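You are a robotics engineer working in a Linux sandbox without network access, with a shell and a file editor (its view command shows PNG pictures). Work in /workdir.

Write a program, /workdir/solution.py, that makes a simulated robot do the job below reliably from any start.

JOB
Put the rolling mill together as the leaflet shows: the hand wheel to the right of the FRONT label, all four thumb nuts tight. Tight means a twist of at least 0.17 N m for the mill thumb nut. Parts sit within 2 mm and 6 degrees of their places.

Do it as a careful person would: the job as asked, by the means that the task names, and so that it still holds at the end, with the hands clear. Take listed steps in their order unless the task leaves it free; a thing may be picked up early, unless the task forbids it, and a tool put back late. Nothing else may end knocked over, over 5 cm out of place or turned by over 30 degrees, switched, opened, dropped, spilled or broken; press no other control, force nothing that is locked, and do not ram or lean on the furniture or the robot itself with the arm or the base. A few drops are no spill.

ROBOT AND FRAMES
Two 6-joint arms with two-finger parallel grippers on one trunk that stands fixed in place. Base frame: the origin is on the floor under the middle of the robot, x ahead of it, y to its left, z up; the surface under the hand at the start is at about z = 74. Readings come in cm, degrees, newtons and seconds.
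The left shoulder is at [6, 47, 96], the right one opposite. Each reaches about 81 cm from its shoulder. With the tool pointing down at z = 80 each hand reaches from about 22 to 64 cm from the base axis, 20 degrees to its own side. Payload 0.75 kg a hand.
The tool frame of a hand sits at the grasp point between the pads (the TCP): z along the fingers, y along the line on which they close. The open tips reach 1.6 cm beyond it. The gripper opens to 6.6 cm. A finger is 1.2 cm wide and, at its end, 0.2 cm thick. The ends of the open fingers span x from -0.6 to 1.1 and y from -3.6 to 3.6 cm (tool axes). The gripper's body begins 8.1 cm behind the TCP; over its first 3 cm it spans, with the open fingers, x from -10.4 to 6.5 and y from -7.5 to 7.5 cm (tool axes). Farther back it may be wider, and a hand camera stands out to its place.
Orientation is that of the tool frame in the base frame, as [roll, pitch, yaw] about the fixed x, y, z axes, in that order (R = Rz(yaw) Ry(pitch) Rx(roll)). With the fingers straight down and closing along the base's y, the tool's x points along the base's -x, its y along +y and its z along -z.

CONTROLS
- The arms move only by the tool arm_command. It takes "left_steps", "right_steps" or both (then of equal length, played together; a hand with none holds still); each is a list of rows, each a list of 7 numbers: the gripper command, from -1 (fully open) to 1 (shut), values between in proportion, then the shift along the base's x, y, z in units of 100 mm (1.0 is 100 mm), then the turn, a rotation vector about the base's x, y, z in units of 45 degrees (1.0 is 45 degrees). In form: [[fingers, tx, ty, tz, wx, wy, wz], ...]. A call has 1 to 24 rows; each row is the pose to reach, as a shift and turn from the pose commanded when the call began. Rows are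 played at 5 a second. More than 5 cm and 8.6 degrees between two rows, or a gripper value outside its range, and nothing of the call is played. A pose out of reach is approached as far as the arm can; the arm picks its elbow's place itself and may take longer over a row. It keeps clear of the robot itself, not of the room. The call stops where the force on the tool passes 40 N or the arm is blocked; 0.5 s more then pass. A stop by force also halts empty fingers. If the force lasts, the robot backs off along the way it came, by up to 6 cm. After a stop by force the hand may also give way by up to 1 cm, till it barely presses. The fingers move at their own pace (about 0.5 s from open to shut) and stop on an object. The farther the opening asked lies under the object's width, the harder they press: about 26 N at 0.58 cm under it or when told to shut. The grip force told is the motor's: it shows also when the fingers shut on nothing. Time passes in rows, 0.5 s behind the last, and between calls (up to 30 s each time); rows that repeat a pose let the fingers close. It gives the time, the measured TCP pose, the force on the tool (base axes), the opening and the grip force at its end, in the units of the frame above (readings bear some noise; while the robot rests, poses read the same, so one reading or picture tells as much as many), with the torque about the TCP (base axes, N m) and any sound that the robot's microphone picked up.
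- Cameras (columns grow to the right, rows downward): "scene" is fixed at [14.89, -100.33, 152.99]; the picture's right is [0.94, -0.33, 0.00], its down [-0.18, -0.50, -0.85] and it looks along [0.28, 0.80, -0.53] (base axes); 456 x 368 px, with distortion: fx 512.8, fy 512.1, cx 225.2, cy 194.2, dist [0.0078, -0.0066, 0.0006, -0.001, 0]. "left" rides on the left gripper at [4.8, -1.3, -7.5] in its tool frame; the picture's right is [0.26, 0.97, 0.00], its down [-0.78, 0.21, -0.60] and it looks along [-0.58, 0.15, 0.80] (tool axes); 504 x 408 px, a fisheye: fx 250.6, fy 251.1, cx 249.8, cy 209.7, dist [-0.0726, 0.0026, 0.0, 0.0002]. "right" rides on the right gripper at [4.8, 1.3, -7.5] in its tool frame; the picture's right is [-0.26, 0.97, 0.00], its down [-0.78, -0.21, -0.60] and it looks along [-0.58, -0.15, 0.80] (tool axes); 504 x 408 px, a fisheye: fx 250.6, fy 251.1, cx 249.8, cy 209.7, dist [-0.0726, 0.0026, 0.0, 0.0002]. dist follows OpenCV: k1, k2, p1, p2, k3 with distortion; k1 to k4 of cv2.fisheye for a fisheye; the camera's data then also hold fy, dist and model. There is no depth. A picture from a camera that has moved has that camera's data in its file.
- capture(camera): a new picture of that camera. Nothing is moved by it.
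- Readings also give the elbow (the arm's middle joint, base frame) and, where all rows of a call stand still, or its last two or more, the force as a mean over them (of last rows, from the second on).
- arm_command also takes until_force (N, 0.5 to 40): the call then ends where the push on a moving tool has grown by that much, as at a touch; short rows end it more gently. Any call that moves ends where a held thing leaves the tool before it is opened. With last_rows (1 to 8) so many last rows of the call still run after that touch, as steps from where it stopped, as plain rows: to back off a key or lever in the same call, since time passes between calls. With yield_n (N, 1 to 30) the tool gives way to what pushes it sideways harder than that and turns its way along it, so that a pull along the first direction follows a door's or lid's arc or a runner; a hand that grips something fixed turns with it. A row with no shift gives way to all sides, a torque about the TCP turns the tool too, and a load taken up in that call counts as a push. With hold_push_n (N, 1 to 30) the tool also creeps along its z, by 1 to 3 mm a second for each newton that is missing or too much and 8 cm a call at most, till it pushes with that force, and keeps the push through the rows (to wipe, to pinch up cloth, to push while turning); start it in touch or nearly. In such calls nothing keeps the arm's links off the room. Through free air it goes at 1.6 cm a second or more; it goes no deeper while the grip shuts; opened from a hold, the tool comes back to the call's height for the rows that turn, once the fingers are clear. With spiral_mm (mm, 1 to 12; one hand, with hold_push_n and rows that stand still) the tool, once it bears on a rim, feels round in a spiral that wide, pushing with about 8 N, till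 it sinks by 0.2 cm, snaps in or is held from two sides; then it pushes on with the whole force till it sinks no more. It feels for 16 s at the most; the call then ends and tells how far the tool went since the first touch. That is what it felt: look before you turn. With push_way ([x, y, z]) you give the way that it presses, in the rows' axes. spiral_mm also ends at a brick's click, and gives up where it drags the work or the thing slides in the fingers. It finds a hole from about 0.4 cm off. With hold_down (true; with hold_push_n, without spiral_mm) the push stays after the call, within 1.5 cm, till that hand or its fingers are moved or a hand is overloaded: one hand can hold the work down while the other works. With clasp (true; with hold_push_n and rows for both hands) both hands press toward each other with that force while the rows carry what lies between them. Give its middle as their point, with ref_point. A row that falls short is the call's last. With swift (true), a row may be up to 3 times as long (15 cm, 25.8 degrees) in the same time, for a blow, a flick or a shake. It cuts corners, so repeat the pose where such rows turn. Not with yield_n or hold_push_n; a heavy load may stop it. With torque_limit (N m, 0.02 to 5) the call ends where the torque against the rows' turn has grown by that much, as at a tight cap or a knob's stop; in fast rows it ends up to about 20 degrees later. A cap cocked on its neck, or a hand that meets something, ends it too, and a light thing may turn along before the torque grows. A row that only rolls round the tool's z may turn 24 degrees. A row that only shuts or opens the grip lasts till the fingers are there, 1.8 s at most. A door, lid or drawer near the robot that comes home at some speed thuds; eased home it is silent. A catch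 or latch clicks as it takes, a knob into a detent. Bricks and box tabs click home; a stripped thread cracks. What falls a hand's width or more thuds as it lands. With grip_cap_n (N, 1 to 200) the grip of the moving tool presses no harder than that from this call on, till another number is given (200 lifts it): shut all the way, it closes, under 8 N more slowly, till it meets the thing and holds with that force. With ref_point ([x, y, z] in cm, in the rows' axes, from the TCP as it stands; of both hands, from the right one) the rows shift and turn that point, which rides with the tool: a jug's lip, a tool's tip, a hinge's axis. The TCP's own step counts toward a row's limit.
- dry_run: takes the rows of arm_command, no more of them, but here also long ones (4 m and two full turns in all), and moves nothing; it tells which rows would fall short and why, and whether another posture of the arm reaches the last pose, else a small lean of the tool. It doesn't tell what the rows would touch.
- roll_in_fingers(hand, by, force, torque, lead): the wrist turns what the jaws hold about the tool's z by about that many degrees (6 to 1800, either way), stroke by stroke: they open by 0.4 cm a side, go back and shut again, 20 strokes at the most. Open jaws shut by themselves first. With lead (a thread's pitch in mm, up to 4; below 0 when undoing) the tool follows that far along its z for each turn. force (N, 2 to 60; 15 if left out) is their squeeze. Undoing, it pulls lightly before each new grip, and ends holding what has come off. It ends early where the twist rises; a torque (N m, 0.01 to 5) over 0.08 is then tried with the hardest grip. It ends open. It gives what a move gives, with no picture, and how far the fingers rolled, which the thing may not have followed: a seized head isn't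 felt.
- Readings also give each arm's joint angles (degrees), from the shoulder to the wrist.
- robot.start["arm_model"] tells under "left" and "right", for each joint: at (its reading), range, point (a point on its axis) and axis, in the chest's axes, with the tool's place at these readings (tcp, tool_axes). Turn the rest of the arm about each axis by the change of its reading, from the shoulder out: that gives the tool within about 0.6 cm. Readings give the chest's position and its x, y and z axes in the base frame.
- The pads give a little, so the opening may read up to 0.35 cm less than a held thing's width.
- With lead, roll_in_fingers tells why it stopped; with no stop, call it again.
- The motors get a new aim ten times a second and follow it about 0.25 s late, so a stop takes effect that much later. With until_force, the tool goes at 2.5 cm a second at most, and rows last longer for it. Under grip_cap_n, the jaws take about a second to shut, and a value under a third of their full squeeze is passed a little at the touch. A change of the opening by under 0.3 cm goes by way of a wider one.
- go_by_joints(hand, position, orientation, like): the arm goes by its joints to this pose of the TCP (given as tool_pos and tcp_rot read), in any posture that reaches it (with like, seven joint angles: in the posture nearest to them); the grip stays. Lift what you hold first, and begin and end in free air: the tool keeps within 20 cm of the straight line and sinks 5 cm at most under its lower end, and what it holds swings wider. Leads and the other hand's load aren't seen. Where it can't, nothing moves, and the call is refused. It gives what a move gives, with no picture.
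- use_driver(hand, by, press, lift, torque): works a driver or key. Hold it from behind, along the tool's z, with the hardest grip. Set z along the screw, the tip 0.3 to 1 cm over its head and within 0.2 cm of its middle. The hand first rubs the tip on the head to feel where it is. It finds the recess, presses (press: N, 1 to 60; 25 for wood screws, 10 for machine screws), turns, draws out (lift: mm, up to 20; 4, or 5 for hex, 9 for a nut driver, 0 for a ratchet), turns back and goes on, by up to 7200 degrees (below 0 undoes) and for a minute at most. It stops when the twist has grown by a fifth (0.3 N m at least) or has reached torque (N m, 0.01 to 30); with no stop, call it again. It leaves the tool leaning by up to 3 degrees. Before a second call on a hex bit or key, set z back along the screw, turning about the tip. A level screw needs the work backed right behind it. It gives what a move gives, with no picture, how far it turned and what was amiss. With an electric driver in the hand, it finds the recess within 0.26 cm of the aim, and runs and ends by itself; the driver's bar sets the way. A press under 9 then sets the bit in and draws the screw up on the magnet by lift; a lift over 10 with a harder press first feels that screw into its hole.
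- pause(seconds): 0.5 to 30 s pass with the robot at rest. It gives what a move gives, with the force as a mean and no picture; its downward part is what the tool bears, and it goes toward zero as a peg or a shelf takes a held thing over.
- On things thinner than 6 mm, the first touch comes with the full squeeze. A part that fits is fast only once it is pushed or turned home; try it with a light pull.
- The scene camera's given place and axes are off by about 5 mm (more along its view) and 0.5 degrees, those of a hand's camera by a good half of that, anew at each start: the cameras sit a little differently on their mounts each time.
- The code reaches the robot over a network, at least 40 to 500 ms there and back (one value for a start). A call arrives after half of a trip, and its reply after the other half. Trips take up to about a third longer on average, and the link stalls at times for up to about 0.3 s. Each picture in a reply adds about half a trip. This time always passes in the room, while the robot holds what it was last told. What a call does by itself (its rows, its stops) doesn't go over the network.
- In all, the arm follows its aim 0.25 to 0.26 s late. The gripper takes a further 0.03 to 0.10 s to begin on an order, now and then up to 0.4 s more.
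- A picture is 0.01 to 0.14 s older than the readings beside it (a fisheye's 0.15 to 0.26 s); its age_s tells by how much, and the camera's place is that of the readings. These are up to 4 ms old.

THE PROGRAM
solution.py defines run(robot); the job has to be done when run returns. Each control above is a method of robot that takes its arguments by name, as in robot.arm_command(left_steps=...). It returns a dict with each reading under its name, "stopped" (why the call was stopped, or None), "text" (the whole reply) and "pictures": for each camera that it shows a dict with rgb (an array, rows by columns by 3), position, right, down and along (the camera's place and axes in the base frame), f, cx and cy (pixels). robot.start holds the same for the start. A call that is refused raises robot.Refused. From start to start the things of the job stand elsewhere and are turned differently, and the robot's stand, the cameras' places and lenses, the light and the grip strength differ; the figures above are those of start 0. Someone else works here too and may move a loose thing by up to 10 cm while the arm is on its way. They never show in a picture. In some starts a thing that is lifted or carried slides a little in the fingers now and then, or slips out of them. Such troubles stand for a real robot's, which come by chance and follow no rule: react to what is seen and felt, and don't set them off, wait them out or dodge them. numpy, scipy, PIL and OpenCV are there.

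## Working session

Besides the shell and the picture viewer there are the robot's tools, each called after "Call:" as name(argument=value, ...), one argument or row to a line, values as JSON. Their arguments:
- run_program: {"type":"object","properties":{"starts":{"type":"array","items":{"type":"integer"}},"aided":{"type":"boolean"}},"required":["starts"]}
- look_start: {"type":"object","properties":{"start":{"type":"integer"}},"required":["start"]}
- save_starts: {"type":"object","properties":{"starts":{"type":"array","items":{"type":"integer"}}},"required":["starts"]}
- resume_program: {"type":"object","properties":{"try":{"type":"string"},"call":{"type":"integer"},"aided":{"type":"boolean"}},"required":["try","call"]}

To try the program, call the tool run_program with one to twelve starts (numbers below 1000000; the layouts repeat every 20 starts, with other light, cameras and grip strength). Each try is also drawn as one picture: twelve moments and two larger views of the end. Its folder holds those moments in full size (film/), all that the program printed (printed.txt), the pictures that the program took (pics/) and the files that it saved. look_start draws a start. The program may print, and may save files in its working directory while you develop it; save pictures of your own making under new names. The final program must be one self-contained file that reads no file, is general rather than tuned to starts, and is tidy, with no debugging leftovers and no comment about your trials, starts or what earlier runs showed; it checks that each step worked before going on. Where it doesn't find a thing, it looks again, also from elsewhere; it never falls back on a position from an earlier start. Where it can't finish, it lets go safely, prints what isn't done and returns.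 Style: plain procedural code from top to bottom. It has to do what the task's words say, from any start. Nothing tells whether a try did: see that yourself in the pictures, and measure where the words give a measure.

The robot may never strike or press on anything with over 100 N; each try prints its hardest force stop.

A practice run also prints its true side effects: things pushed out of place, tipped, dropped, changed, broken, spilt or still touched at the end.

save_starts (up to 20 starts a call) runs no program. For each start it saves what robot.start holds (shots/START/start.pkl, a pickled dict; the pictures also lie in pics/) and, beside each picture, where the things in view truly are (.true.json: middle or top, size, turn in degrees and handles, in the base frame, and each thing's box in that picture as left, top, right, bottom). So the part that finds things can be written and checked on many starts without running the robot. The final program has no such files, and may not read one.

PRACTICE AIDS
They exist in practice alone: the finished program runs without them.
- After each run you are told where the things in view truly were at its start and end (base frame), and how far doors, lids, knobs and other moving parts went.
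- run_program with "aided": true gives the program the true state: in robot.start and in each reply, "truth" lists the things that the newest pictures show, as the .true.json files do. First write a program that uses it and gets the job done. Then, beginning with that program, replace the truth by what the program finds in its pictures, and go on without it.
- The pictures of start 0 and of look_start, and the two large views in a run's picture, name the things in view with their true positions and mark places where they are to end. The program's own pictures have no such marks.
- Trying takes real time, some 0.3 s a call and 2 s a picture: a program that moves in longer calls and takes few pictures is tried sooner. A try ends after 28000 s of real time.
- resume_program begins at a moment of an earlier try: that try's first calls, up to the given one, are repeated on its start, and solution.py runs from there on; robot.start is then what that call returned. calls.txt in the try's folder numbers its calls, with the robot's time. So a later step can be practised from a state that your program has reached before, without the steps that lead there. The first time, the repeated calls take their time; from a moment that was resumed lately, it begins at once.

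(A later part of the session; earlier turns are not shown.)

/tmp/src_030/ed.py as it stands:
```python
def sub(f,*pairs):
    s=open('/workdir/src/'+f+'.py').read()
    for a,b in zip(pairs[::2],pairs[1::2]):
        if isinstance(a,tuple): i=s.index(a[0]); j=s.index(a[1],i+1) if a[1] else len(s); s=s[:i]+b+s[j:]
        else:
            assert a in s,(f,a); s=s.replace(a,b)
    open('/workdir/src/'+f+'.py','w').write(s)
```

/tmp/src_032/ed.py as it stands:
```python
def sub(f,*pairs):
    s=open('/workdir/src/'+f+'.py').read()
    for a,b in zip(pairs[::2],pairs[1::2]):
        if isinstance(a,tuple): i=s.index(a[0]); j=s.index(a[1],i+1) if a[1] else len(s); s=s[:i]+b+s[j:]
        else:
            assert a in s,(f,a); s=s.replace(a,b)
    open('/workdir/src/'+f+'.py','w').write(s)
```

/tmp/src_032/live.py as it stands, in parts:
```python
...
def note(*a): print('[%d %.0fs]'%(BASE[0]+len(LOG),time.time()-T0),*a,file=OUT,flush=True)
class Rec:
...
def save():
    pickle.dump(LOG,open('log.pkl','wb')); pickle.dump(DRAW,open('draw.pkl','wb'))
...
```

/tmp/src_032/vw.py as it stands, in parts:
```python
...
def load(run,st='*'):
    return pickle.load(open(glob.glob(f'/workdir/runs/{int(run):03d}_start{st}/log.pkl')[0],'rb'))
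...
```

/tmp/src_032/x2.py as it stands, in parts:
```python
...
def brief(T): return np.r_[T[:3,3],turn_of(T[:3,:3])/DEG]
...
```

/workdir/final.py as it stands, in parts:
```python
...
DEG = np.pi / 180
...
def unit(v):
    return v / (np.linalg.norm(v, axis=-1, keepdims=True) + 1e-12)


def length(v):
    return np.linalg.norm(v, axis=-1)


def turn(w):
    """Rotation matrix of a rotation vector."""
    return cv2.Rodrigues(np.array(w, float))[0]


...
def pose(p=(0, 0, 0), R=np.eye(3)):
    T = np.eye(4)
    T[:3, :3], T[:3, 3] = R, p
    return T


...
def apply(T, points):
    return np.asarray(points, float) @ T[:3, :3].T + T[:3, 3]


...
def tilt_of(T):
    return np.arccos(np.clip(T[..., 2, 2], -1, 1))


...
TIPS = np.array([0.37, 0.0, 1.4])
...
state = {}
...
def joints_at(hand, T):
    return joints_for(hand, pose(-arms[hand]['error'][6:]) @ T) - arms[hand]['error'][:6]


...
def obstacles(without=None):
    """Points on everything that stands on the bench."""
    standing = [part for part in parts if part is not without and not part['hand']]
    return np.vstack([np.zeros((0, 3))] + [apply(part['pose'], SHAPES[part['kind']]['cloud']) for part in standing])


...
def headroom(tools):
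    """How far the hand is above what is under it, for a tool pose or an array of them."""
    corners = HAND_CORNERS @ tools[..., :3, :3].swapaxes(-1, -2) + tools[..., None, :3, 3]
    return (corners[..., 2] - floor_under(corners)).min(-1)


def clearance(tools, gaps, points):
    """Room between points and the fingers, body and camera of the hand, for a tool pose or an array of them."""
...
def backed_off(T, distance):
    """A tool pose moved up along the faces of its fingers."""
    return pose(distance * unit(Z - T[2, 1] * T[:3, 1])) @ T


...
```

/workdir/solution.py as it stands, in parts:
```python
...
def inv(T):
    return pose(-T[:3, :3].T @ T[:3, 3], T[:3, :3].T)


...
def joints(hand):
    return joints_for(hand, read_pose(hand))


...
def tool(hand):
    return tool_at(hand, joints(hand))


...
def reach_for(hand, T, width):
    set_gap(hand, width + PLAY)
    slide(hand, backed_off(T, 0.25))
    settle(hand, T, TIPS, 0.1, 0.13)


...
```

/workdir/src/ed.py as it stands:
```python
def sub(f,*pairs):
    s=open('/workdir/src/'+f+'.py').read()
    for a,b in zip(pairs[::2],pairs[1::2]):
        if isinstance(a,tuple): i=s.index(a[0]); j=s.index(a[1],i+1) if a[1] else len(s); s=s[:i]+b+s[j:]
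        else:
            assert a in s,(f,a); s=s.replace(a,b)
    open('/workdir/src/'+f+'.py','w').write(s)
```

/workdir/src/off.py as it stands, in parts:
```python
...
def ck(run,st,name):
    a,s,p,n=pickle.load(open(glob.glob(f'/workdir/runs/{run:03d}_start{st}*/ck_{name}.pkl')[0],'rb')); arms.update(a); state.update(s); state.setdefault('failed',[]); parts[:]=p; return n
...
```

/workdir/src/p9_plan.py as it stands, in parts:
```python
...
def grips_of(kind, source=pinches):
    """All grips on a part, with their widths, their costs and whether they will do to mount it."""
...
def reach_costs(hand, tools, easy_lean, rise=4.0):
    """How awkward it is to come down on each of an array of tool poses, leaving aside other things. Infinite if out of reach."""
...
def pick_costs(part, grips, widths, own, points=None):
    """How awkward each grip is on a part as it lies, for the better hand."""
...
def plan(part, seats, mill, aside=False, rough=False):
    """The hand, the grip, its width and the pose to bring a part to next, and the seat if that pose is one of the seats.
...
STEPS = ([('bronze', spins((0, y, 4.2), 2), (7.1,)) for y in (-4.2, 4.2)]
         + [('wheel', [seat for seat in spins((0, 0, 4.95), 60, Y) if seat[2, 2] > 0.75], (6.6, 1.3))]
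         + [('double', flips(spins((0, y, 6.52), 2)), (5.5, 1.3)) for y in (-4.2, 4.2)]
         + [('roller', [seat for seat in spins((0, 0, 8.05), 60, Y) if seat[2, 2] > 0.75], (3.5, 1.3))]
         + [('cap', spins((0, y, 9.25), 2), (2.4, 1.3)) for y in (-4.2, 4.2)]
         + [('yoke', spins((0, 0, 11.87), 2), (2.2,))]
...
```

```bash
cd /workdir/src; python3 - <<'E'
from ed import sub
sub('pb_run', """    for _ in range(12):
        if length((state['work'] - goal)[:2, 3]) < near_enough:
""", """    for shoves in range(12):
        if length((state['work'] - goal)[:2, 3]) < near_enough + 0.12 * shoves:
""")
E
cat live.py; grep -n '# dev' pa_steps.py | cut -c1-260 | sed -n 1,12p
cat > sol_part.py <<'E'
exec(open('/workdir/src/live.py').read())
whole=run
class Enough(BaseException): pass
_ck=checkpoint
def checkpoint(k):
    _ck(k)
    if k>=2: raise Enough
def run(robot):
  try: whole(Rec(robot))
  except Enough: pass
  except Exception: note(traceback.format_exc())
  finally: save()
E
python3 - <<'E'
import pickle
S=pickle.load(open('/workdir/shots/2/start.pkl','rb'))
m=S['arm_model']['left']
print(m.keys() if hasattr(m,'keys') else type(m))
for j in m['joints']: print(j['at'],j['range'])
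E
for r in 046_start242 046_start262 047_start282; do grep -n -m8 -A6 "^plan bronze\|plan bronze" ../runs/$r/out.txt | cut -c1-220 | sed -n 1,9p; done
```

```text
# development loader: runs the parts in one namespace and records everything
import os,sys,pickle,time,traceback
sys.path.insert(0,'/workdir/src')
os.environ['OMP_NUM_THREADS']=os.environ['OPENBLAS_NUM_THREADS']='1'
for f in open('/workdir/src/order.txt').read().split(): exec(compile(open(f'/workdir/src/{f}.py').read(),f'/workdir/src/{f}.py','exec'))
cv2.setNumThreads(1)
np.set_printoptions(precision=2,suppress=True,linewidth=200)
LOG=[]; OUT=open('out.txt','w'); START=int(os.getcwd().split('start')[-1].split('_')[0]); T0=time.time()
BASE=[0]
def note(*a): print('[%d %.0fs]'%(BASE[0]+len(LOG),time.time()-T0),*a,file=OUT,flush=True)
class Rec:
    def __init__(s,robot): s.r=robot; s.start=robot.start; s.Refused=robot.Refused
    def __getattr__(s,name):
        def f(**k):
            r=getattr(s.r,name)(**k)
            if name=='capture':
                LOG.append(dict(kind='pic',h=k['camera'],pic=r['pictures'][k['camera']],r=state['reading'],truth=r.get('truth'),tag=state.get('tag',''))); state['truth']=r.get('truth')
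            else:
                LOG.append(dict(kind='move',name=name,k=k,r=r,tag=state.get('tag','')))
                extra=[l for l in r['text'].split('\n') if not l.startswith(('clock','left_','right_','chest','stops so far','stopped','left joints allow','right joints allow'))]
                if r['stopped'] or extra: note('   !!',name,(r['stopped'] or '')[:150],extra)
            return r
        return f
DRAW=[]
def save():
    pickle.dump(LOG,open('log.pkl','wb')); pickle.dump(DRAW,open('draw.pkl','wb'))
def checkpoint(name):
    pickle.dump((arms,{k:v for k,v in state.items() if k!='robot'},parts,BASE[0]+len(LOG)),open(f'ck_{name}.pkl','wb')); note('CHECKPOINT',name,'cpu %.0f'%time.process_time(),'clock',state['reading']['clock'])
def restore(robot,run,name):
    import glob
    a,s,p,BASE[0]=pickle.load(open(glob.glob(f'/workdir/runs/{run:03d}_start{START}*/ck_{name}.pkl')[0],'rb')); arms.update(a); state.update(s); parts[:]=p; state.update(robot=Rec(robot),reading=robot.start if 'left_tool_pos' in robot.start else s['reading'])
    for a in arms.values(): a.setdefault('force',0*Z)
FIRST=[0]
42:    note('  held %.2f' % found['score'], brief(inv(tips) @ inv(guess) @ found['pose'] @ tips), gap_of(part['hand']))  # dev
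57:    note('  pick %.2f' % found['score'], brief(found['pose']), brief(inv(part['pose']) @ found['pose']))  # dev
76:        note('  gap', gap_of(hand), width)  # dev
110:    note('  down', brief(inv(T) @ held_pose(part)))  # dev
149:    note('  mill %.2f %d' % (found['score'], found['count']), brief(inv(state['work']) @ found['pose']))  # dev
166:        note('spot mill', span, round(score, 2), brief(T))  # dev
199:    note('  room %.2f' % clearance(tools[0], gap_of(hand), obstacles())[0])  # dev
211:        note('  line', off_seat(part, seat), turn_of((inv(state['work']) @ held_pose(part) @ inv(seat))[:3, :3]) / DEG)  # dev
218:    note('  line', off_seat(part, seat))  # dev
228:    note('  lower %.2f' % height, off_seat(part, seat), state['reading'][hand + '_force'], gap_of(hand))  # dev
243:    note('  feel', off_seat(part, seat), state['reading'][hand + '_force'], gap_of(hand))  # dev
267:    note('  home', off_seat(part, seat))  # dev
dict_keys(['at', 'range', 'point', 'axis', 'slides', 'tcp', 'tool_axes'])
70:[154 270s] plan bronze [72.14 24.22 75.18 15.01 14.96 99.61] cost inf left seat lean 19 1 2.45 0
71:[154 280s] plan bronze [72.14 24.22 75.18 15.01 14.96 99.61] cost 17.3 left [52.11 34.9  75.58  0.    0.   30.  ] lean 40 55 4.154094365803454 7
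72-[156 286s]   pick 0.52 [71.9  24.2  75.3  17.66 15.59 97.82] [ 0.04  0.27  0.04  1.98 -1.67 -1.32]
73-[163 293s] WIDE 0.83 [-0.    0.5   0.46  0.11 -0.69 -0.44] [ 14.42  63.86  42.14  26.49  37.91 -21.45] [19.2, -4.0, -6.4]
74-[164 294s]   held 0.50 [-0.04  0.01  0.02  0.16 -0.38 -0.77] 4.06
75-[168 301s]   down [ 0.1   0.03  0.09 -0.04 -0.16  0.06]
76:[170 303s] plan bronze [52.19 34.97 75.58  0.    0.   30.  ] cost 1.5 left seat lean 0 1 2.45 3
77-[172 306s]   pick 0.70 [52.18 34.78 75.62  0.28  0.04 29.95] [-0.1  -0.16  0.04  0.27 -0.04 -0.05]
78-[178 311s]   held 0.69 [-0.05  0.01 -0.07  0.77  1.95 -0.56] 2.39
85:[201 366s] plan bronze [71.89 24.2  75.22 16.43 14.91 99.6 ] cost inf left seat lean 19 0 2.45 0
86:[201 377s] plan bronze [71.89 24.2  75.22 16.43 14.91 99.6 ] cost 16.6 left [53.39 46.95 74.78  0.    0.   30.  ] lean 39 55 4.154094365803454 7
87-[203 383s]   pick 0.53 [71.76 24.22 75.36 17.9  16.01 98.25] [ 0.05  0.16  0.09  1.61 -0.58 -1.12]
88-[211 393s] WIDE 0.74 [-0.    0.81 -0.32  0.08 -0.11 -0.25] [ 14.57  63.88  41.48  24.79  39.15 -18.43] [12.4, -2.9, -7.2]
89-[212 394s]   held 0.46 [-0.07  0.    0.13  0.8   0.79 -1.17] 4.05
90-[216 401s]   down [ 0.08 -0.03  0.02  0.12 -0.08 -0.03]
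91:[218 403s] plan bronze [53.47 46.96 74.78  0.    0.   30.  ] cost 1.5 left seat lean 0 0 2.45 3
92-[220 406s]   pick 0.68 [53.41 46.83 74.81  0.51  0.21 30.02] [-0.12 -0.08  0.03  0.54  0.07  0.02]
93-[227 411s]   held 0.71 [ 0.    0.01 -0.06  0.38  1.08  0.24] 2.4
69:[164 339s] plan bronze [ 72.37  24.05  75.24  17.03  15.65 100.08] cost inf left seat lean 20 1 2.45 1
70:[164 351s] plan bronze [ 72.37  24.05  75.24  17.03  15.65 100.08] cost 17.9 left [53.5  46.91 74.78  0.    0.   30.  ] lean 38 55 4.154094365803454 12
71-[166 357s]   pick 0.58 [71.77 24.22 75.1  18.1  14.9  97.8 ] [ 0.27  0.47 -0.34  0.16 -1.53 -2.  ]
72-[173 362s]   gap 0.0 4.154094365803454
73-[174 363s] TROUBLE the bronze was missed
74-[181 379s] WIDE 0.82 [-0.11 -1.    0.6   0.08 -0.11 -0.42] [ 20.    58.66  45.84   3.42  37.94 120.19] [1.0, -0.8, 3.2]
75-[184 385s] find bronze True 0.66 [72.98 22.51 74.61 -0.39 -0.59 76.89]
76:[184 385s] plan bronze [72.98 22.51 74.8  -0.39 -0.59 76.89] cost inf left seat lean 1 1 2.45 1
77:[184 386s] plan bronze [72.98 22.51 74.8  -0.39 -0.59 76.89] cost 17.7 left [ 53.5   46.91  74.78   0.     0.   150.  ] lean 41 41 3.394507742173424 8Traceback (most recent call last):
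  File "<stdin>", line 5, in <module>
KeyError: 'joints'
```

```bash
cd /workdir/src; export OMP_NUM_THREADS=1 OPENBLAS_NUM_THREADS=1; cat off.py | head -30; grep -v '# dev' p2c_parts.py | sed -n 1,112p; grep -n "def finger_solids" -A14 p*.py | cut -d- -f3- ; cat > t60.py <<'E'
from off import *
ck(47,282,1)
S=pickle.load(open('/workdir/shots/2/start.pkl','rb')); print(S['arm_model']['left']['range'])
for p in parts: print(p['kind'],brief(p['pose']))
p=max((p for p in parts if p['kind']=='bronze'),key=lambda p:p['pose'][0,3])
g,w,c,e=grips_of('bronze'); T=p['pose']@g; pts=obstacles(p)
for k in range(len(g)):
    if w[k]==3.0 and T[k,2,2]<-.3 and T[k,0,2]>.3:
        q=joints_at('left',T[k]); print(round(180-tilt_of(T[k])/DEG),q/DEG,'%.2f'%headroom(T[k]),[round(float(clearance(T[k],3+pl,pts)[0]),2) for pl in(1.5,.8,0)],reach_costs('left',T[k:k+1],35))
E
python3 t60.py
```

```text
from t9 import *
import dev
dev.brief=brief; dev.BASE=[0]; dev.LOG=[]
def ck(run,st,name):
    a,s,p,n=pickle.load(open(glob.glob(f'/workdir/runs/{run:03d}_start{st}*/ck_{name}.pkl')[0],'rb')); arms.update(a); state.update(s); state.setdefault('failed',[]); parts[:]=p; return n
def numbered(run,st):
    L=load(run,str(st)+'*'); return {i+1:e for i,e in enumerate(L)}
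def moves(run,st,base,a,b,h='left'):
    L=numbered(run,st)
    for n in range(a,b+1):
        e=L[n-base]; r=e['r']
        if e['kind']=='move': print(n,r['clock'],len(e['k'].get(h+'_steps',[])),r[h+'_tool_pos'],r[h+'_force'],r[h+'_wrist_torque'],r[h+'_finger_gap'],r[h+'_finger_force'],r[h+'_joint angles'][-1])
def aims_of(L):
    cmd={'left':None,'right':None}; out=[]
    for n,e in L.items():
        if e['kind']!='move': continue
        k,r=e['k'],e['r']
        if e['name']=='go_by_joints': cmd[k['hand']]=pose(k['position'],Rotation.from_euler('xyz',k['orientation'],True).as_matrix()); continue
        h='left' if 'left_steps' in k else 'right'
        if r['stopped'] or 'out of reach' in r['text']: cmd[h]=None
        if cmd[h] is None: continue
        row=np.array(k[h+'_steps'][-1]); cmd[h]=pose(cmd[h][:3,3]+10*row[1:4],turn(row[4:]*45*DEG)@cmd[h][:3,:3])
        state['reading']=r; out.append((n,h,joints_for(h,cmd[h]),joints(h),np.r_[r[h+'_force'],100*np.array(r[h+'_wrist_torque'])],r[h+'_finger_gap'],r[h+'_finger_force']))
    return out


CORNERS = ((1, -1), (1, 1), (-1, -1), (-1, 1))
STUDS = [(4.3 * i, 4.2 * j) for i, j in CORNERS]
POST_TOP, STUD_TOP, THREAD, PITCH = 10.5, 12.7, 0.62, 0.1
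TABLE, BOARD, STAND, STAND_FRONT = 74.0, 74.8, 86.5, 18.0
BOARD_SPAN = np.array([(-19.3, 12.8), (-30.0, 30.0)])
CRADLES = [(8.7, 21.0, 3.1), (1.4, 21.0, 3.1)]


def frame_shape():
    edges = [plate(oblong((-6.25, 6.25), (-7.5, 7.5)), 0, 1.2, 0.25, GREEN, 0.6)]
    solids = [box((-6.25, 6.25), (-7.5, 7.5), (0, 1.2))]
    for (i, j), stud in zip(CORNERS, STUDS):
        xs, ys = (1.4 * i, 5.3 * i), (3.3 * j, 5.1 * j)
        post = oblong(xs, ys)
        rising = uprights(post, 1.2, POST_TOP, 0.08, GREEN, 0.5)
        edges += [outline(np.vstack([post, post[:1]]), POST_TOP, 1, 0.08, GREEN, 0.3),
                  rising[(abs(rising[:, 0]) > 3) | (rising[:, 2] > 3.7)],
                  edge((-1.4, ys[i > 0], 3.3), (1.4, ys[i > 0], 3.3), Z, i * j * Y, 0.08, GREEN, 0.4),
                  barrel(*stud, POST_TOP, STUD_TOP, 0.28, STEEL), ring(*stud, STUD_TOP, 0.28, 1, 0.08, STEEL)]
        solids += [box(xs, ys, (0, POST_TOP)), drum(*stud, POST_TOP, STUD_TOP, 0.28)]
    return shape(edges, solids + [box((-1.4, 1.4), (3.3 * j, 5.1 * j), (0, 3.3)) for j in (-1, 1)])


def block_shape(paint, height, grooves):
    """A bearing block, grooved in its top (1), its bottom (-1) or both."""
    top, plan, groove = height / 2, letter_h(1.67, 1.235, 1.3, 0.95), 0.735
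    edges = [uprights(plan, -top, top, 0.01, paint)]
    for facing in (1, -1):
        if facing in grooves:
            land = np.vstack([(groove, -1.235), plan[:6], (groove, 1.235), (groove, -1.235)])
            a = np.linspace(0.2, np.pi - 0.2, 9)
            out = np.c_[np.cos(a), 0 * a, -facing * np.sin(a)]
            for s in (1, -1):
                edges += [outline(s * land, facing * top, facing, 0.01, paint),
                          samples(groove * out + [0, 1.235 * s, facing * top], np.cross(Y, out), s * Y, -out, 0.01, paint)]
        else:
            edges.append(outline(np.vstack([plan, plan[:1]]), facing * top, facing, 0.01, paint))
    solids = [box((-groove, groove), (-1.235, 1.235), [f * (top - groove * (f in grooves)) for f in (-1, 1)])]
    solids += [box((s * groove, s * 1.3), (-1.235, 1.235), (-top, top)) for s in (1, -1)]
    return shape(edges, solids + [box((1.3 * i, 1.67 * i), (0.95 * j, 1.235 * j), (-top, top)) for i, j in CORNERS])


def rod(T, low, high, radius, rounding, paint):
    """Edges and solid of a cylinder along the z axis of T."""
    edges = [barrel(0, 0, low, high, radius, paint), ring(0, 0, high, radius, 1, rounding, paint),
             ring(0, 0, low, radius, -1, rounding, paint)]
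    return moved(T, np.vstack(edges)), apply(T, drum(0, 0, low, high, radius))


def roller_shape(with_wheel):
    steps = [(-6.8 if with_wheel else -5.8, 5.8, 0.7, 0.1, STEEL), (-2.88, 2.88, 1.5, 0.15, STEEL)]
    steps += [(-7.56, -6.48, 2.8, 0.1, RED)] * with_wheel
    return shape(*zip(*[rod(spun(-90 * DEG * X), *step) for step in steps]))


def cog(teeth, low):
    """Edges and solids of a toothed disc."""
    root, tip = 0.15 * teeth - 0.3, 0.15 * teeth + 0.25
    tooth = [(root, -0.32, 0), (tip, -0.09, 0), (tip, 0.09, 0), (root, 0.32, 0)]
    rim = np.vstack([apply(spun(Z * 2 * np.pi * k / teeth), tooth)[:, :2] for k in range(teeth)])
    bars = [np.array([(*s * p, z) for p in rim[k:k + 4] for s in (1, -1) for z in (low, low + 0.8)])
            for k in range(0, 2 * teeth, 4)]
    return [plate(rim, low, low + 0.8, 0.02, IRON, 0.3)], [drum(0, 0, low, low + 0.8, root)] + bars


def gear_shape():
    edges, solids = cog(16, -1.0)
    edges += [ring(0, 0, 1.0, 1.0, 1, 0.04, ANY), barrel(0, 0, -0.2, 1.0, 1.0, ANY), ring(0, 0, -0.2, 1.0, 1, 0, ANY),
              ring(0, 0, 1.0, 0.41, 1, 0, ANY, bore=True)]
    return shape(edges, solids + [drum(0, 0, -0.2, 1.0, 1.0)])


def handle_shape():
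    edges, solids = cog(12, -2.4)
    bar_edges, bar = rod(pose(1.56 * Z, turn(90 * DEG * Y)), -3.4, 3.4, 0.535, 0.2, RED)
    edges += [ring(0, 0, 2.4, 0.8, 1, 0.2, IRON), barrel(0, 0, -1.6, 2.4, 0.8, IRON), bar_edges]
    return shape(edges, solids + [drum(0, 0, -1.6, 2.4, 0.8), bar])


def yoke_shape():
    edges = [plate(letter_h(5.4, 5.4, 1.49, 3.02), -1.35, -0.65, 0.01, GREEN, 0.4)]
    edges += [ring(*stud, -0.65, 0.355, 1, 0, ANY, bore=True) for stud in STUDS]
    solids = [box((-1.49, 1.49), (-5.4, 5.4), (-1.35, -0.65))]
    solids += [box((-5.4, 5.4), (3.02 * j, 5.4 * j), (-1.35, -0.65)) for j in (1, -1)]
    for y in (-4.2, 0, 4.2):
        edges += [ring(0, y, -0.44, 0.89, 1, 0.02, STEEL), barrel(0, y, -0.44, 1.28, 0.34, STEEL),
                  ring(0, y, 1.28, 0.34, 1, 0.12, STEEL)]
        solids += [drum(0, y, -0.65, -0.44, 0.89), drum(0, y, -0.44, 1.28, 0.34)]
    return shape(edges, solids)


def nut_shape():
    head_edges, head = rod(pose(), -0.2, 0.7, 1.2, 0.08, BRASS)
    edges = [head_edges, ring(0, 0, 0.7, 0.302, 1, 0, ANY, bore=True), ring(0, 0, -0.7, 0.75, -1, 0.03, BRASS)]
    return shape(edges, [head, drum(0, 0, -0.7, -0.2, 0.75)])


def board_shape():
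    """The rests for the rollers and the yoke, which stand on the board around the frame's own place."""
    rests = [box((-1.8, 1.8), (3.7 * j, 4.8 * j), (-3.1, 0.2)) + cradle for cradle in CRADLES for j in (1, -1)]
    rests += [box((2.5, 8.5), (y - 0.8, y + 0.8), (0, 1.0)) for y in (-15.7, -24.2)]
    return shape([plate(oblong(*BOARD_SPAN), TABLE - BOARD, 0, 0.02, ANY, 2.0)], rests)


SHAPES = {'board': board_shape(), 'frame': frame_shape(), 'bronze': block_shape(BRONZE, 1.56, (1,)),
          'wheel': roller_shape(True), 'double': block_shape(BRASS, 3.06, (1, -1)), 'roller': roller_shape(False),
          'cap': block_shape(BLUE, 2.35, (-1,)), 'yoke': yoke_shape(), 'nut': nut_shape(), 'gear': gear_shape(),
          'handle': handle_shape()}
p3_fit.py:3:def finger_solids(gap, margin=0.0):
    """The two fingers as convex solids in the tool frame."""
    blade = [(0.87, 0, 1.5), (-0.12, 0, 1.5), (0.87, 0.21, 1.5), (-0.12, 0.21, 1.5), (-2.72, 0.73, -5.7),
             (-2.72, 2.65, -5.7), (1.95, 0.55, -3.9), (1.95, 2.55, -3.9), (-2.05, 2.55, -3.9), (2.0, 0.73, -5.7),
             (2.0, 2.65, -5.7)]
    heel = [(x, y, z) for x, z in ((1.8, -3.8), (2.65, -4.6), (2.8, -5.2), (2.6, -5.8), (2.0, -8.1), (-2.2, -8.1))
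            for y in (0.15 - 0.1 * z, 2.67)]
    parts = [p + margin * np.sign(p - p.mean(0)) * [1, 0.5, 1] for p in (np.array(blade), np.array(heel))]
    return [(p + [0, gap / 2, 0]) * [1, s, 1] for p in parts for s in (1, -1)]


def faces_in(T, faces):
    return [f @ inv(T) for f in faces]


[[-175.0, 175.0], [-104.0, 70.0], [0.0, 0.0], [2.0, 178.0], [-175.0, 175.0], [-105.0, 126.0], [-175.0, 175.0]]
frame [44.35 14.57 74.88 -0.51  0.14  3.34]
board [58.42  8.97 74.8   0.    0.    0.73]
wheel [59.65 30.08 77.68 -0.31 -0.    0.82]
yoke [ 65.54 -20.61  76.42   7.72  -3.76  55.83]
handle [ 53.45 -14.83  77.2    0.     0.    87.14]
gear [ 44.82 -26.24  75.    -0.     0.     3.51]
gear [ 37.82 -16.18  75.48  -0.44 -10.18  17.65]
cap [60.9  43.75 75.18  0.   -0.   39.32]
bronze [ 72.37  24.05  75.24  17.03  15.65 100.08]
bronze [44.93 43.14 74.78  0.   -0.   74.77]
nut [51.48 27.42 75.5   0.    0.    0.  ]
nut [43.12 -4.96 75.5   0.   -0.   -9.23]
nut [44.16 28.75 75.5   0.    0.   30.  ]
nut [48.46 33.33 75.5   0.    0.   30.  ]
double [ 37.1    0.4   75.58   0.27   1.6  -13.52]
double [37.01 29.44 75.58 -0.86  1.38 93.41]
roller [66.99 30.52 77.57  2.84  0.17  7.03]
cap [51.77 -7.92 75.98  0.    0.   17.97]
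70 [ 29.61  70.12  55.7  -98.53  37.36 119.64] -2.73 [-2.96, -2.96, -2.96] [inf]
65 [ 29.17  68.86  54.54 -88.49  34.6  110.11] -1.79 [-2.81, -2.81, -2.81] [inf]
60 [ 28.64  68.16  52.38 -76.64  33.1   98.61] -0.82 [-1.91, -1.91, -1.91] [inf]
55 [ 28.04  68.12  49.08 -63.65  33.35  85.86] 0.15 [-0.85, -0.96, -0.87] [4.71]
50 [ 27.36  68.89  44.37 -50.77  35.68  73.08] 0.58 [-0.84, -0.85, -0.84] [3.74]
45 [ 26.63  70.81  37.6  -39.13  40.35  61.37] 0.61 [-0.86, -0.86, -0.86] [inf]
40 [ 25.85  75.11  26.35 -29.05  48.24  50.8 ] 0.63 [-0.87, -0.87, -0.87] [inf]
35 [ 25.05  74.8   24.7  -23.28  52.87  45.92] 0.66 [-0.39, -0.39, -0.37] [inf]
30 [ 24.22  73.85  24.7  -18.56  57.    42.34] 0.08 [-0.03, -0.03, -0.03] [inf]
25 [ 23.38  73.05  24.7  -14.39  61.25  39.37] 0.11 [0.24, 0.34, 0.34] [inf]
20 [ 22.54  72.43  24.7  -10.69  65.56  36.92] 0.14 [0.52, 0.62, 0.69] [inf]
20 [  22.87   72.66   24.7   -10.8    65.42 -142.67] 0.15 [0.1, 0.1, 0.1] [inf]
25 [  23.71   73.35   24.7   -14.55   61.07 -140.18] 0.11 [-0.27, -0.27, -0.27] [inf]
30 [  24.55   74.2    24.7   -18.76   56.79 -137.15] 0.09 [-0.58, -0.64, -0.59] [inf]
35 [  25.37   75.23   24.7   -23.56   52.64 -133.5 ] 0.67 [-1.38, -1.38, -1.38] [inf]
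40 [  26.17   72.91   31.76  -30.72   45.72 -126.53] 0.64 [-1.83, -1.83, -1.83] [inf]
45 [  26.92   69.87   40.61  -40.82   39.04 -116.21] 0.14 [-2.02, -2.02, -2.02] [4.26]
50 [  27.63   68.47   46.43  -52.59   34.94 -104.48] -1.18 [-2.05, -2.05, -2.05] [inf]
55 [ 28.29  68.05  50.54 -65.45  33.03 -91.79] -2.49 [-2.16, -2.16, -2.16] [inf]
60 [ 28.86  68.37  53.36 -78.21  33.1  -79.32] -3.78 [-2.65, -2.65, -2.65] [inf]
65 [ 29.36  69.3   55.12 -89.71  34.8  -68.23] -5.05 [-3.03, -3.03, -3.03] [inf]
70 [ 29.76  70.77  55.89 -99.38  37.66 -59.13] -6.27 [-2.95, -2.95, -2.95] [inf]
```

```bash
cd /workdir/src; export OMP_NUM_THREADS=1 OPENBLAS_NUM_THREADS=1; python3 - <<'E'
from ed import sub
sub('p9_plan', """        for way, depth, shift in itertools.product((1, -1), (0.35, 0.6, 0.9), (-0.3, 0, 0.3)):
            corner = corners.max(0) * [1, way, 0]
            point = (corners[:, 2].max() - depth) * Z + shift * np.cross(Z, unit(corner))
            yield point, unit(corner), 2 * length(corner), 5.4 - depth + 2 * abs(shift), False
""", '''        for way, depth, bite in itertools.product((1, -1), (0.0, 0.25, 0.5), (0.2, 0.45, 0.7, 0.95)):
            corner, point = corners.max(0) * [1, way, 0], (corners[:, 2].max() - depth) * Z
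            yield point, unit(corner), 2 * length(corner), 7.5 - 2 * depth - 3 * bite, False, bite


def grips_round(point, axis, width, cost, exact, bite=0.0):
    """The grips from all round that make a pinch, with the fingertips a bite beyond its point."""
    for closing, angle in itertools.product((axis, -axis), np.arange(0, 360, 5)):
        along = turn(closing * angle * DEG) @ unit(closing * closing[2] - Z)
        yield pose(point, np.c_[np.cross(closing, along), closing, along]) @ pose(bite * Z - TIPS), width, cost, exact
''', """    rows = []
    for point, axis, width, cost, exact in source(kind):
        for closing, angle in itertools.product((axis, -axis), np.arange(0, 360, 5)):
            along = turn(closing * angle * DEG) @ unit(closing * closing[2] - Z)
            rows.append((pose(point, np.c_[np.cross(closing, along), closing, along]) @ pose(-TIPS), width, cost, exact))
""", """    rows = [row for pinch in source(kind) for row in grips_round(*pinch)]
""")
E
cat > t60.py <<'E'
from off import *
for run,st in((46,242),(46,262),(47,282)):
  ck(run,st,1); state['tries']=0
  p=max((p for p in parts if p['kind']=='bronze'),key=lambda p:p['pose'][0,3]); pts=obstacles(p)
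  g,w,c,e=grips_of('bronze',rough_pinches); T=p['pose']@g; C=pick_costs(p,g,w,c)
  print(st,np.isfinite(C).sum())
  for k in np.argsort(C)[:10]:
    q=joints_at('left',T[k]); print('%.1f %.1f w%.2f'%(C[k],c[k],w[k]),apply(g[k],TIPS),g[k][:3,1],round(180-tilt_of(T[k])/DEG),q/DEG,'head %.2f'%headroom(T[k]),[round(float(clearance(T[k],w[k]+pl,pts)[0]),2) for pl in(1.5,0)],'back %.2f'%min(clearance(backed_off(T[k],b),w[k]+1.5,pts)[0] for b in (1,2,3)))
  r=plan(p,STEPS[1][1],state['work']); print(apply(r[1],TIPS),r[2])
E
python3 t60.py
```

```text
242 18
8.2 6.4 w4.15 [-0.1  -0.13  0.42] [ 0.8  -0.59  0.  ] 40 [ 14.64  66.59  43.23  27.75  32.13 -22.05] head 0.63 [0.44, 0.36] back 0.92
8.3 5.9 w4.15 [-0.1  -0.13  0.17] [ 0.8  -0.59  0.  ] 40 [ 14.66  66.63  43.62  27.99  31.73 -22.33] head 0.39 [0.37, 0.2] back 0.78
8.5 6.2 w4.15 [-0.22 -0.3   0.52] [ 0.8  -0.59  0.  ] 40 [ 14.67  67.3   41.67  27.22  32.9  -21.4 ] head 0.68 [0.44, 0.44] back 0.95
8.5 5.7 w4.15 [-0.22 -0.3   0.27] [ 0.8  -0.59  0.  ] 40 [ 14.69  67.33  42.08  27.46  32.48 -21.67] head 0.44 [0.37, 0.37] back 0.67
8.6 6.9 w4.15 [-0.1  -0.13  0.67] [ 0.8  -0.59  0.  ] 40 [ 14.61  66.55  42.82  27.51  32.55 -21.77] head 0.87 [0.54, 0.52] back 1.06
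9.0 5.2 w4.15 [-0.22 -0.3   0.02] [ 0.8  -0.59  0.  ] 40 [ 14.72  67.37  42.48  27.69  32.07 -21.95] head 0.20 [0.23, 0.18] back 0.71
10.1 6.9 w4.15 [-0.1  -0.14  0.68] [ 0.8  -0.59  0.  ] 45 [ 14.57  63.78  51.01  36.46  23.28 -30.84] head 0.85 [0.22, 0.03] back 0.70
10.3 5.4 w4.15 [-0.34 -0.46  0.38] [ 0.8  -0.59  0.  ] 40 [ 14.72  68.07  40.47  26.93  33.27 -21.01] head 0.52 [0.15, 0.15] back 0.74
10.7 8.4 w3.91 [ 0.    0.46 -0.01] [ 0.84 -0.51  0.16] 33 [18.55 67.19 39.52  5.06 37.49 -4.45] head 0.13 [0.48, 0.27] back 1.02
11.9 9.6 w3.79 [ 0.   -0.73 -0.01] [ 0.88 -0.45  0.16] 38 [19.13 67.46 41.62 -1.14 30.79  3.72] head 0.49 [0.37, 0.07] back 0.82
plan bronze [72.14 24.22 75.18 15.01 14.96 99.61] cost inf left seat lean 19 1 2.45 0
plan bronze [72.14 24.22 75.18 15.01 14.96 99.61] cost 18.3 left [52.11 34.9  75.58  0.    0.   30.  ] lean 40 55 4.154094365803454 8
[-0.1  -0.13  0.42] 4.154094365803454
262 36
7.9 5.2 w4.15 [-0.22 -0.3   0.02] [ 0.8  -0.59  0.  ] 39 [ 14.93  67.17  42.14  25.84  33.45 -20.22] head 0.23 [0.36, 0.36] back 0.84
8.1 5.7 w4.15 [-0.22 -0.3   0.27] [ 0.8  -0.59  0.  ] 39 [ 14.9   67.15  41.7   25.62  33.89 -19.96] head 0.47 [0.36, 0.36] back 0.99
8.3 5.9 w4.15 [-0.1  -0.13  0.17] [ 0.8  -0.59  0.  ] 39 [ 14.87  66.44  43.25  26.09  33.12 -20.55] head 0.43 [0.48, 0.48] back 1.09
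8.4 6.9 w4.15 [-0.1  -0.13  0.67] [ 0.8  -0.59  0.  ] 39 [ 14.82  66.4   42.37  25.65  33.99 -20.03] head 0.90 [0.59, 0.59] back 1.21
8.4 6.4 w4.15 [-0.1  -0.13  0.42] [ 0.8  -0.59  0.  ] 39 [ 14.85  66.42  42.81  25.87  33.56 -20.29] head 0.66 [0.45, 0.45] back 1.21
8.6 4.9 w3.71 [0.   0.07 0.1 ] [ 0.9  -0.41 -0.13] 33 [16.5  68.82 35.97 14.02 40.82  4.61] head 0.58 [0.41, 0.41] back 1.09
8.6 6.2 w4.15 [-0.22 -0.3   0.52] [ 0.8  -0.59  0.  ] 39 [ 14.88  67.14  41.24  25.4   34.33 -19.7 ] head 0.70 [0.36, 0.36] back 0.95
8.6 5.1 w3.70 [0.   0.08 0.18] [ 0.91 -0.4  -0.13] 33 [16.55 68.79 35.87 13.74 40.92  5.04] head 0.66 [0.46, 0.46] back 1.13
8.8 5.4 w4.15 [-0.36 -0.49  0.43] [ 0.8  -0.59  0.  ] 44 [ 14.89  64.82  48.76  32.82  25.03 -27.19] head 0.52 [0.03, 0.03] back 0.50
9.0 4.7 w4.15 [-0.46 -0.63  0.24] [ 0.8  -0.59  0.  ] 39 [ 14.99  68.69  38.83  24.89  35.09 -19.02] head 0.34 [0.2, 0.2] back 0.66
plan bronze [71.89 24.2  75.22 16.43 14.91 99.6 ] cost inf left seat lean 19 0 2.45 0
plan bronze [71.89 24.2  75.22 16.43 14.91 99.6 ] cost 18.4 left [53.39 46.95 74.78  0.    0.   30.  ] lean 39 55 4.154094365803454 8
[-0.22 -0.3   0.02] 4.154094365803454
282 22
8.9 5.7 w4.15 [-0.23 -0.31  0.31] [ 0.8  -0.59  0.  ] 43 [ 15.    65.52  46.92  30.39  26.35 -23.81] head 0.68 [0.24, 0.12] back 0.72
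8.9 6.2 w4.15 [-0.23 -0.31  0.56] [ 0.8  -0.59  0.  ] 43 [ 14.97  65.48  46.53  30.07  26.75 -23.45] head 0.91 [0.29, 0.14] back 0.72
9.0 5.2 w4.15 [-0.23 -0.31  0.06] [ 0.8  -0.59  0.  ] 43 [ 15.02  65.57  47.3   30.73  25.95 -24.17] head 0.29 [0.08, 0.07] back 0.59
9.0 5.7 w4.15 [-0.22 -0.3   0.27] [ 0.8  -0.59  0.  ] 38 [ 15.02  69.2   37.05  23.59  36.72 -16.77] head 0.68 [0.54, 0.47] back 1.06
9.1 5.4 w4.15 [-0.36 -0.49  0.43] [ 0.8  -0.59  0.  ] 43 [ 15.02  66.2   45.39  29.69  27.09 -22.99] head 0.73 [0.08, 0.08] back 0.72
9.3 5.2 w4.15 [-0.22 -0.3   0.02] [ 0.8  -0.59  0.  ] 38 [ 15.04  69.15  37.62  23.79  36.22 -17.02] head 0.29 [0.39, 0.23] back 0.92
9.3 6.2 w4.15 [-0.22 -0.3   0.52] [ 0.8  -0.59  0.  ] 38 [ 14.99  69.26  36.46  23.39  37.23 -16.52] head 0.91 [0.72, 0.62] back 1.18
9.4 5.9 w4.15 [-0.1  -0.13  0.17] [ 0.8  -0.59  0.  ] 38 [ 14.99  68.32  38.92  24.04  35.8  -17.36] head 0.45 [0.49, 0.29] back 1.07
9.4 5.9 w4.15 [-0.1  -0.14  0.18] [ 0.8  -0.59  0.  ] 43 [ 14.97  64.87  48.39  31.11  25.64 -24.63] head 0.44 [0.1, 0.0] back 0.61
9.4 6.9 w4.15 [-0.1  -0.14  0.68] [ 0.8  -0.59  0.  ] 43 [ 14.91  64.77  47.62  30.44  26.43 -23.9 ] head 1.09 [0.35, 0.21] back 0.96
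plan bronze [ 72.37  24.05  75.24  17.03  15.65 100.08] cost inf left seat lean 20 1 2.45 1
plan bronze [ 72.37  24.05  75.24  17.03  15.65 100.08] cost 19.2 left [53.5  46.91 74.78  0.    0.   30.  ] lean 38 55 4.154094365803454 9
[-0.22 -0.3   0.27] 4.154094365803454
```

```bash
cd /workdir/src; python3 - <<'E'
from ed import sub
sub('p9_plan', "(0.0, 0.25, 0.5), (0.2, 0.45, 0.7, 0.95)", "(0.1, 0.3, 0.5), (0.2, 0.4, 0.6)", "7.5 - 2 * depth - 3 * bite", "7.5 - 2 * depth - 5 * bite")
sub('pa_steps', """    reach_for(hand, part['pose'] @ grip, width)
""", """    reach_for(hand, part['pose'] @ grip, width)
    note('  at', apply(grip, TIPS), apply(inv(part['pose']) @ tool(hand), TIPS), joints(hand) / DEG, state['reading'][hand + '_force'])  # dev
""")
E
cp sol_part.py ../solution.py
```

```text
(no output)
```

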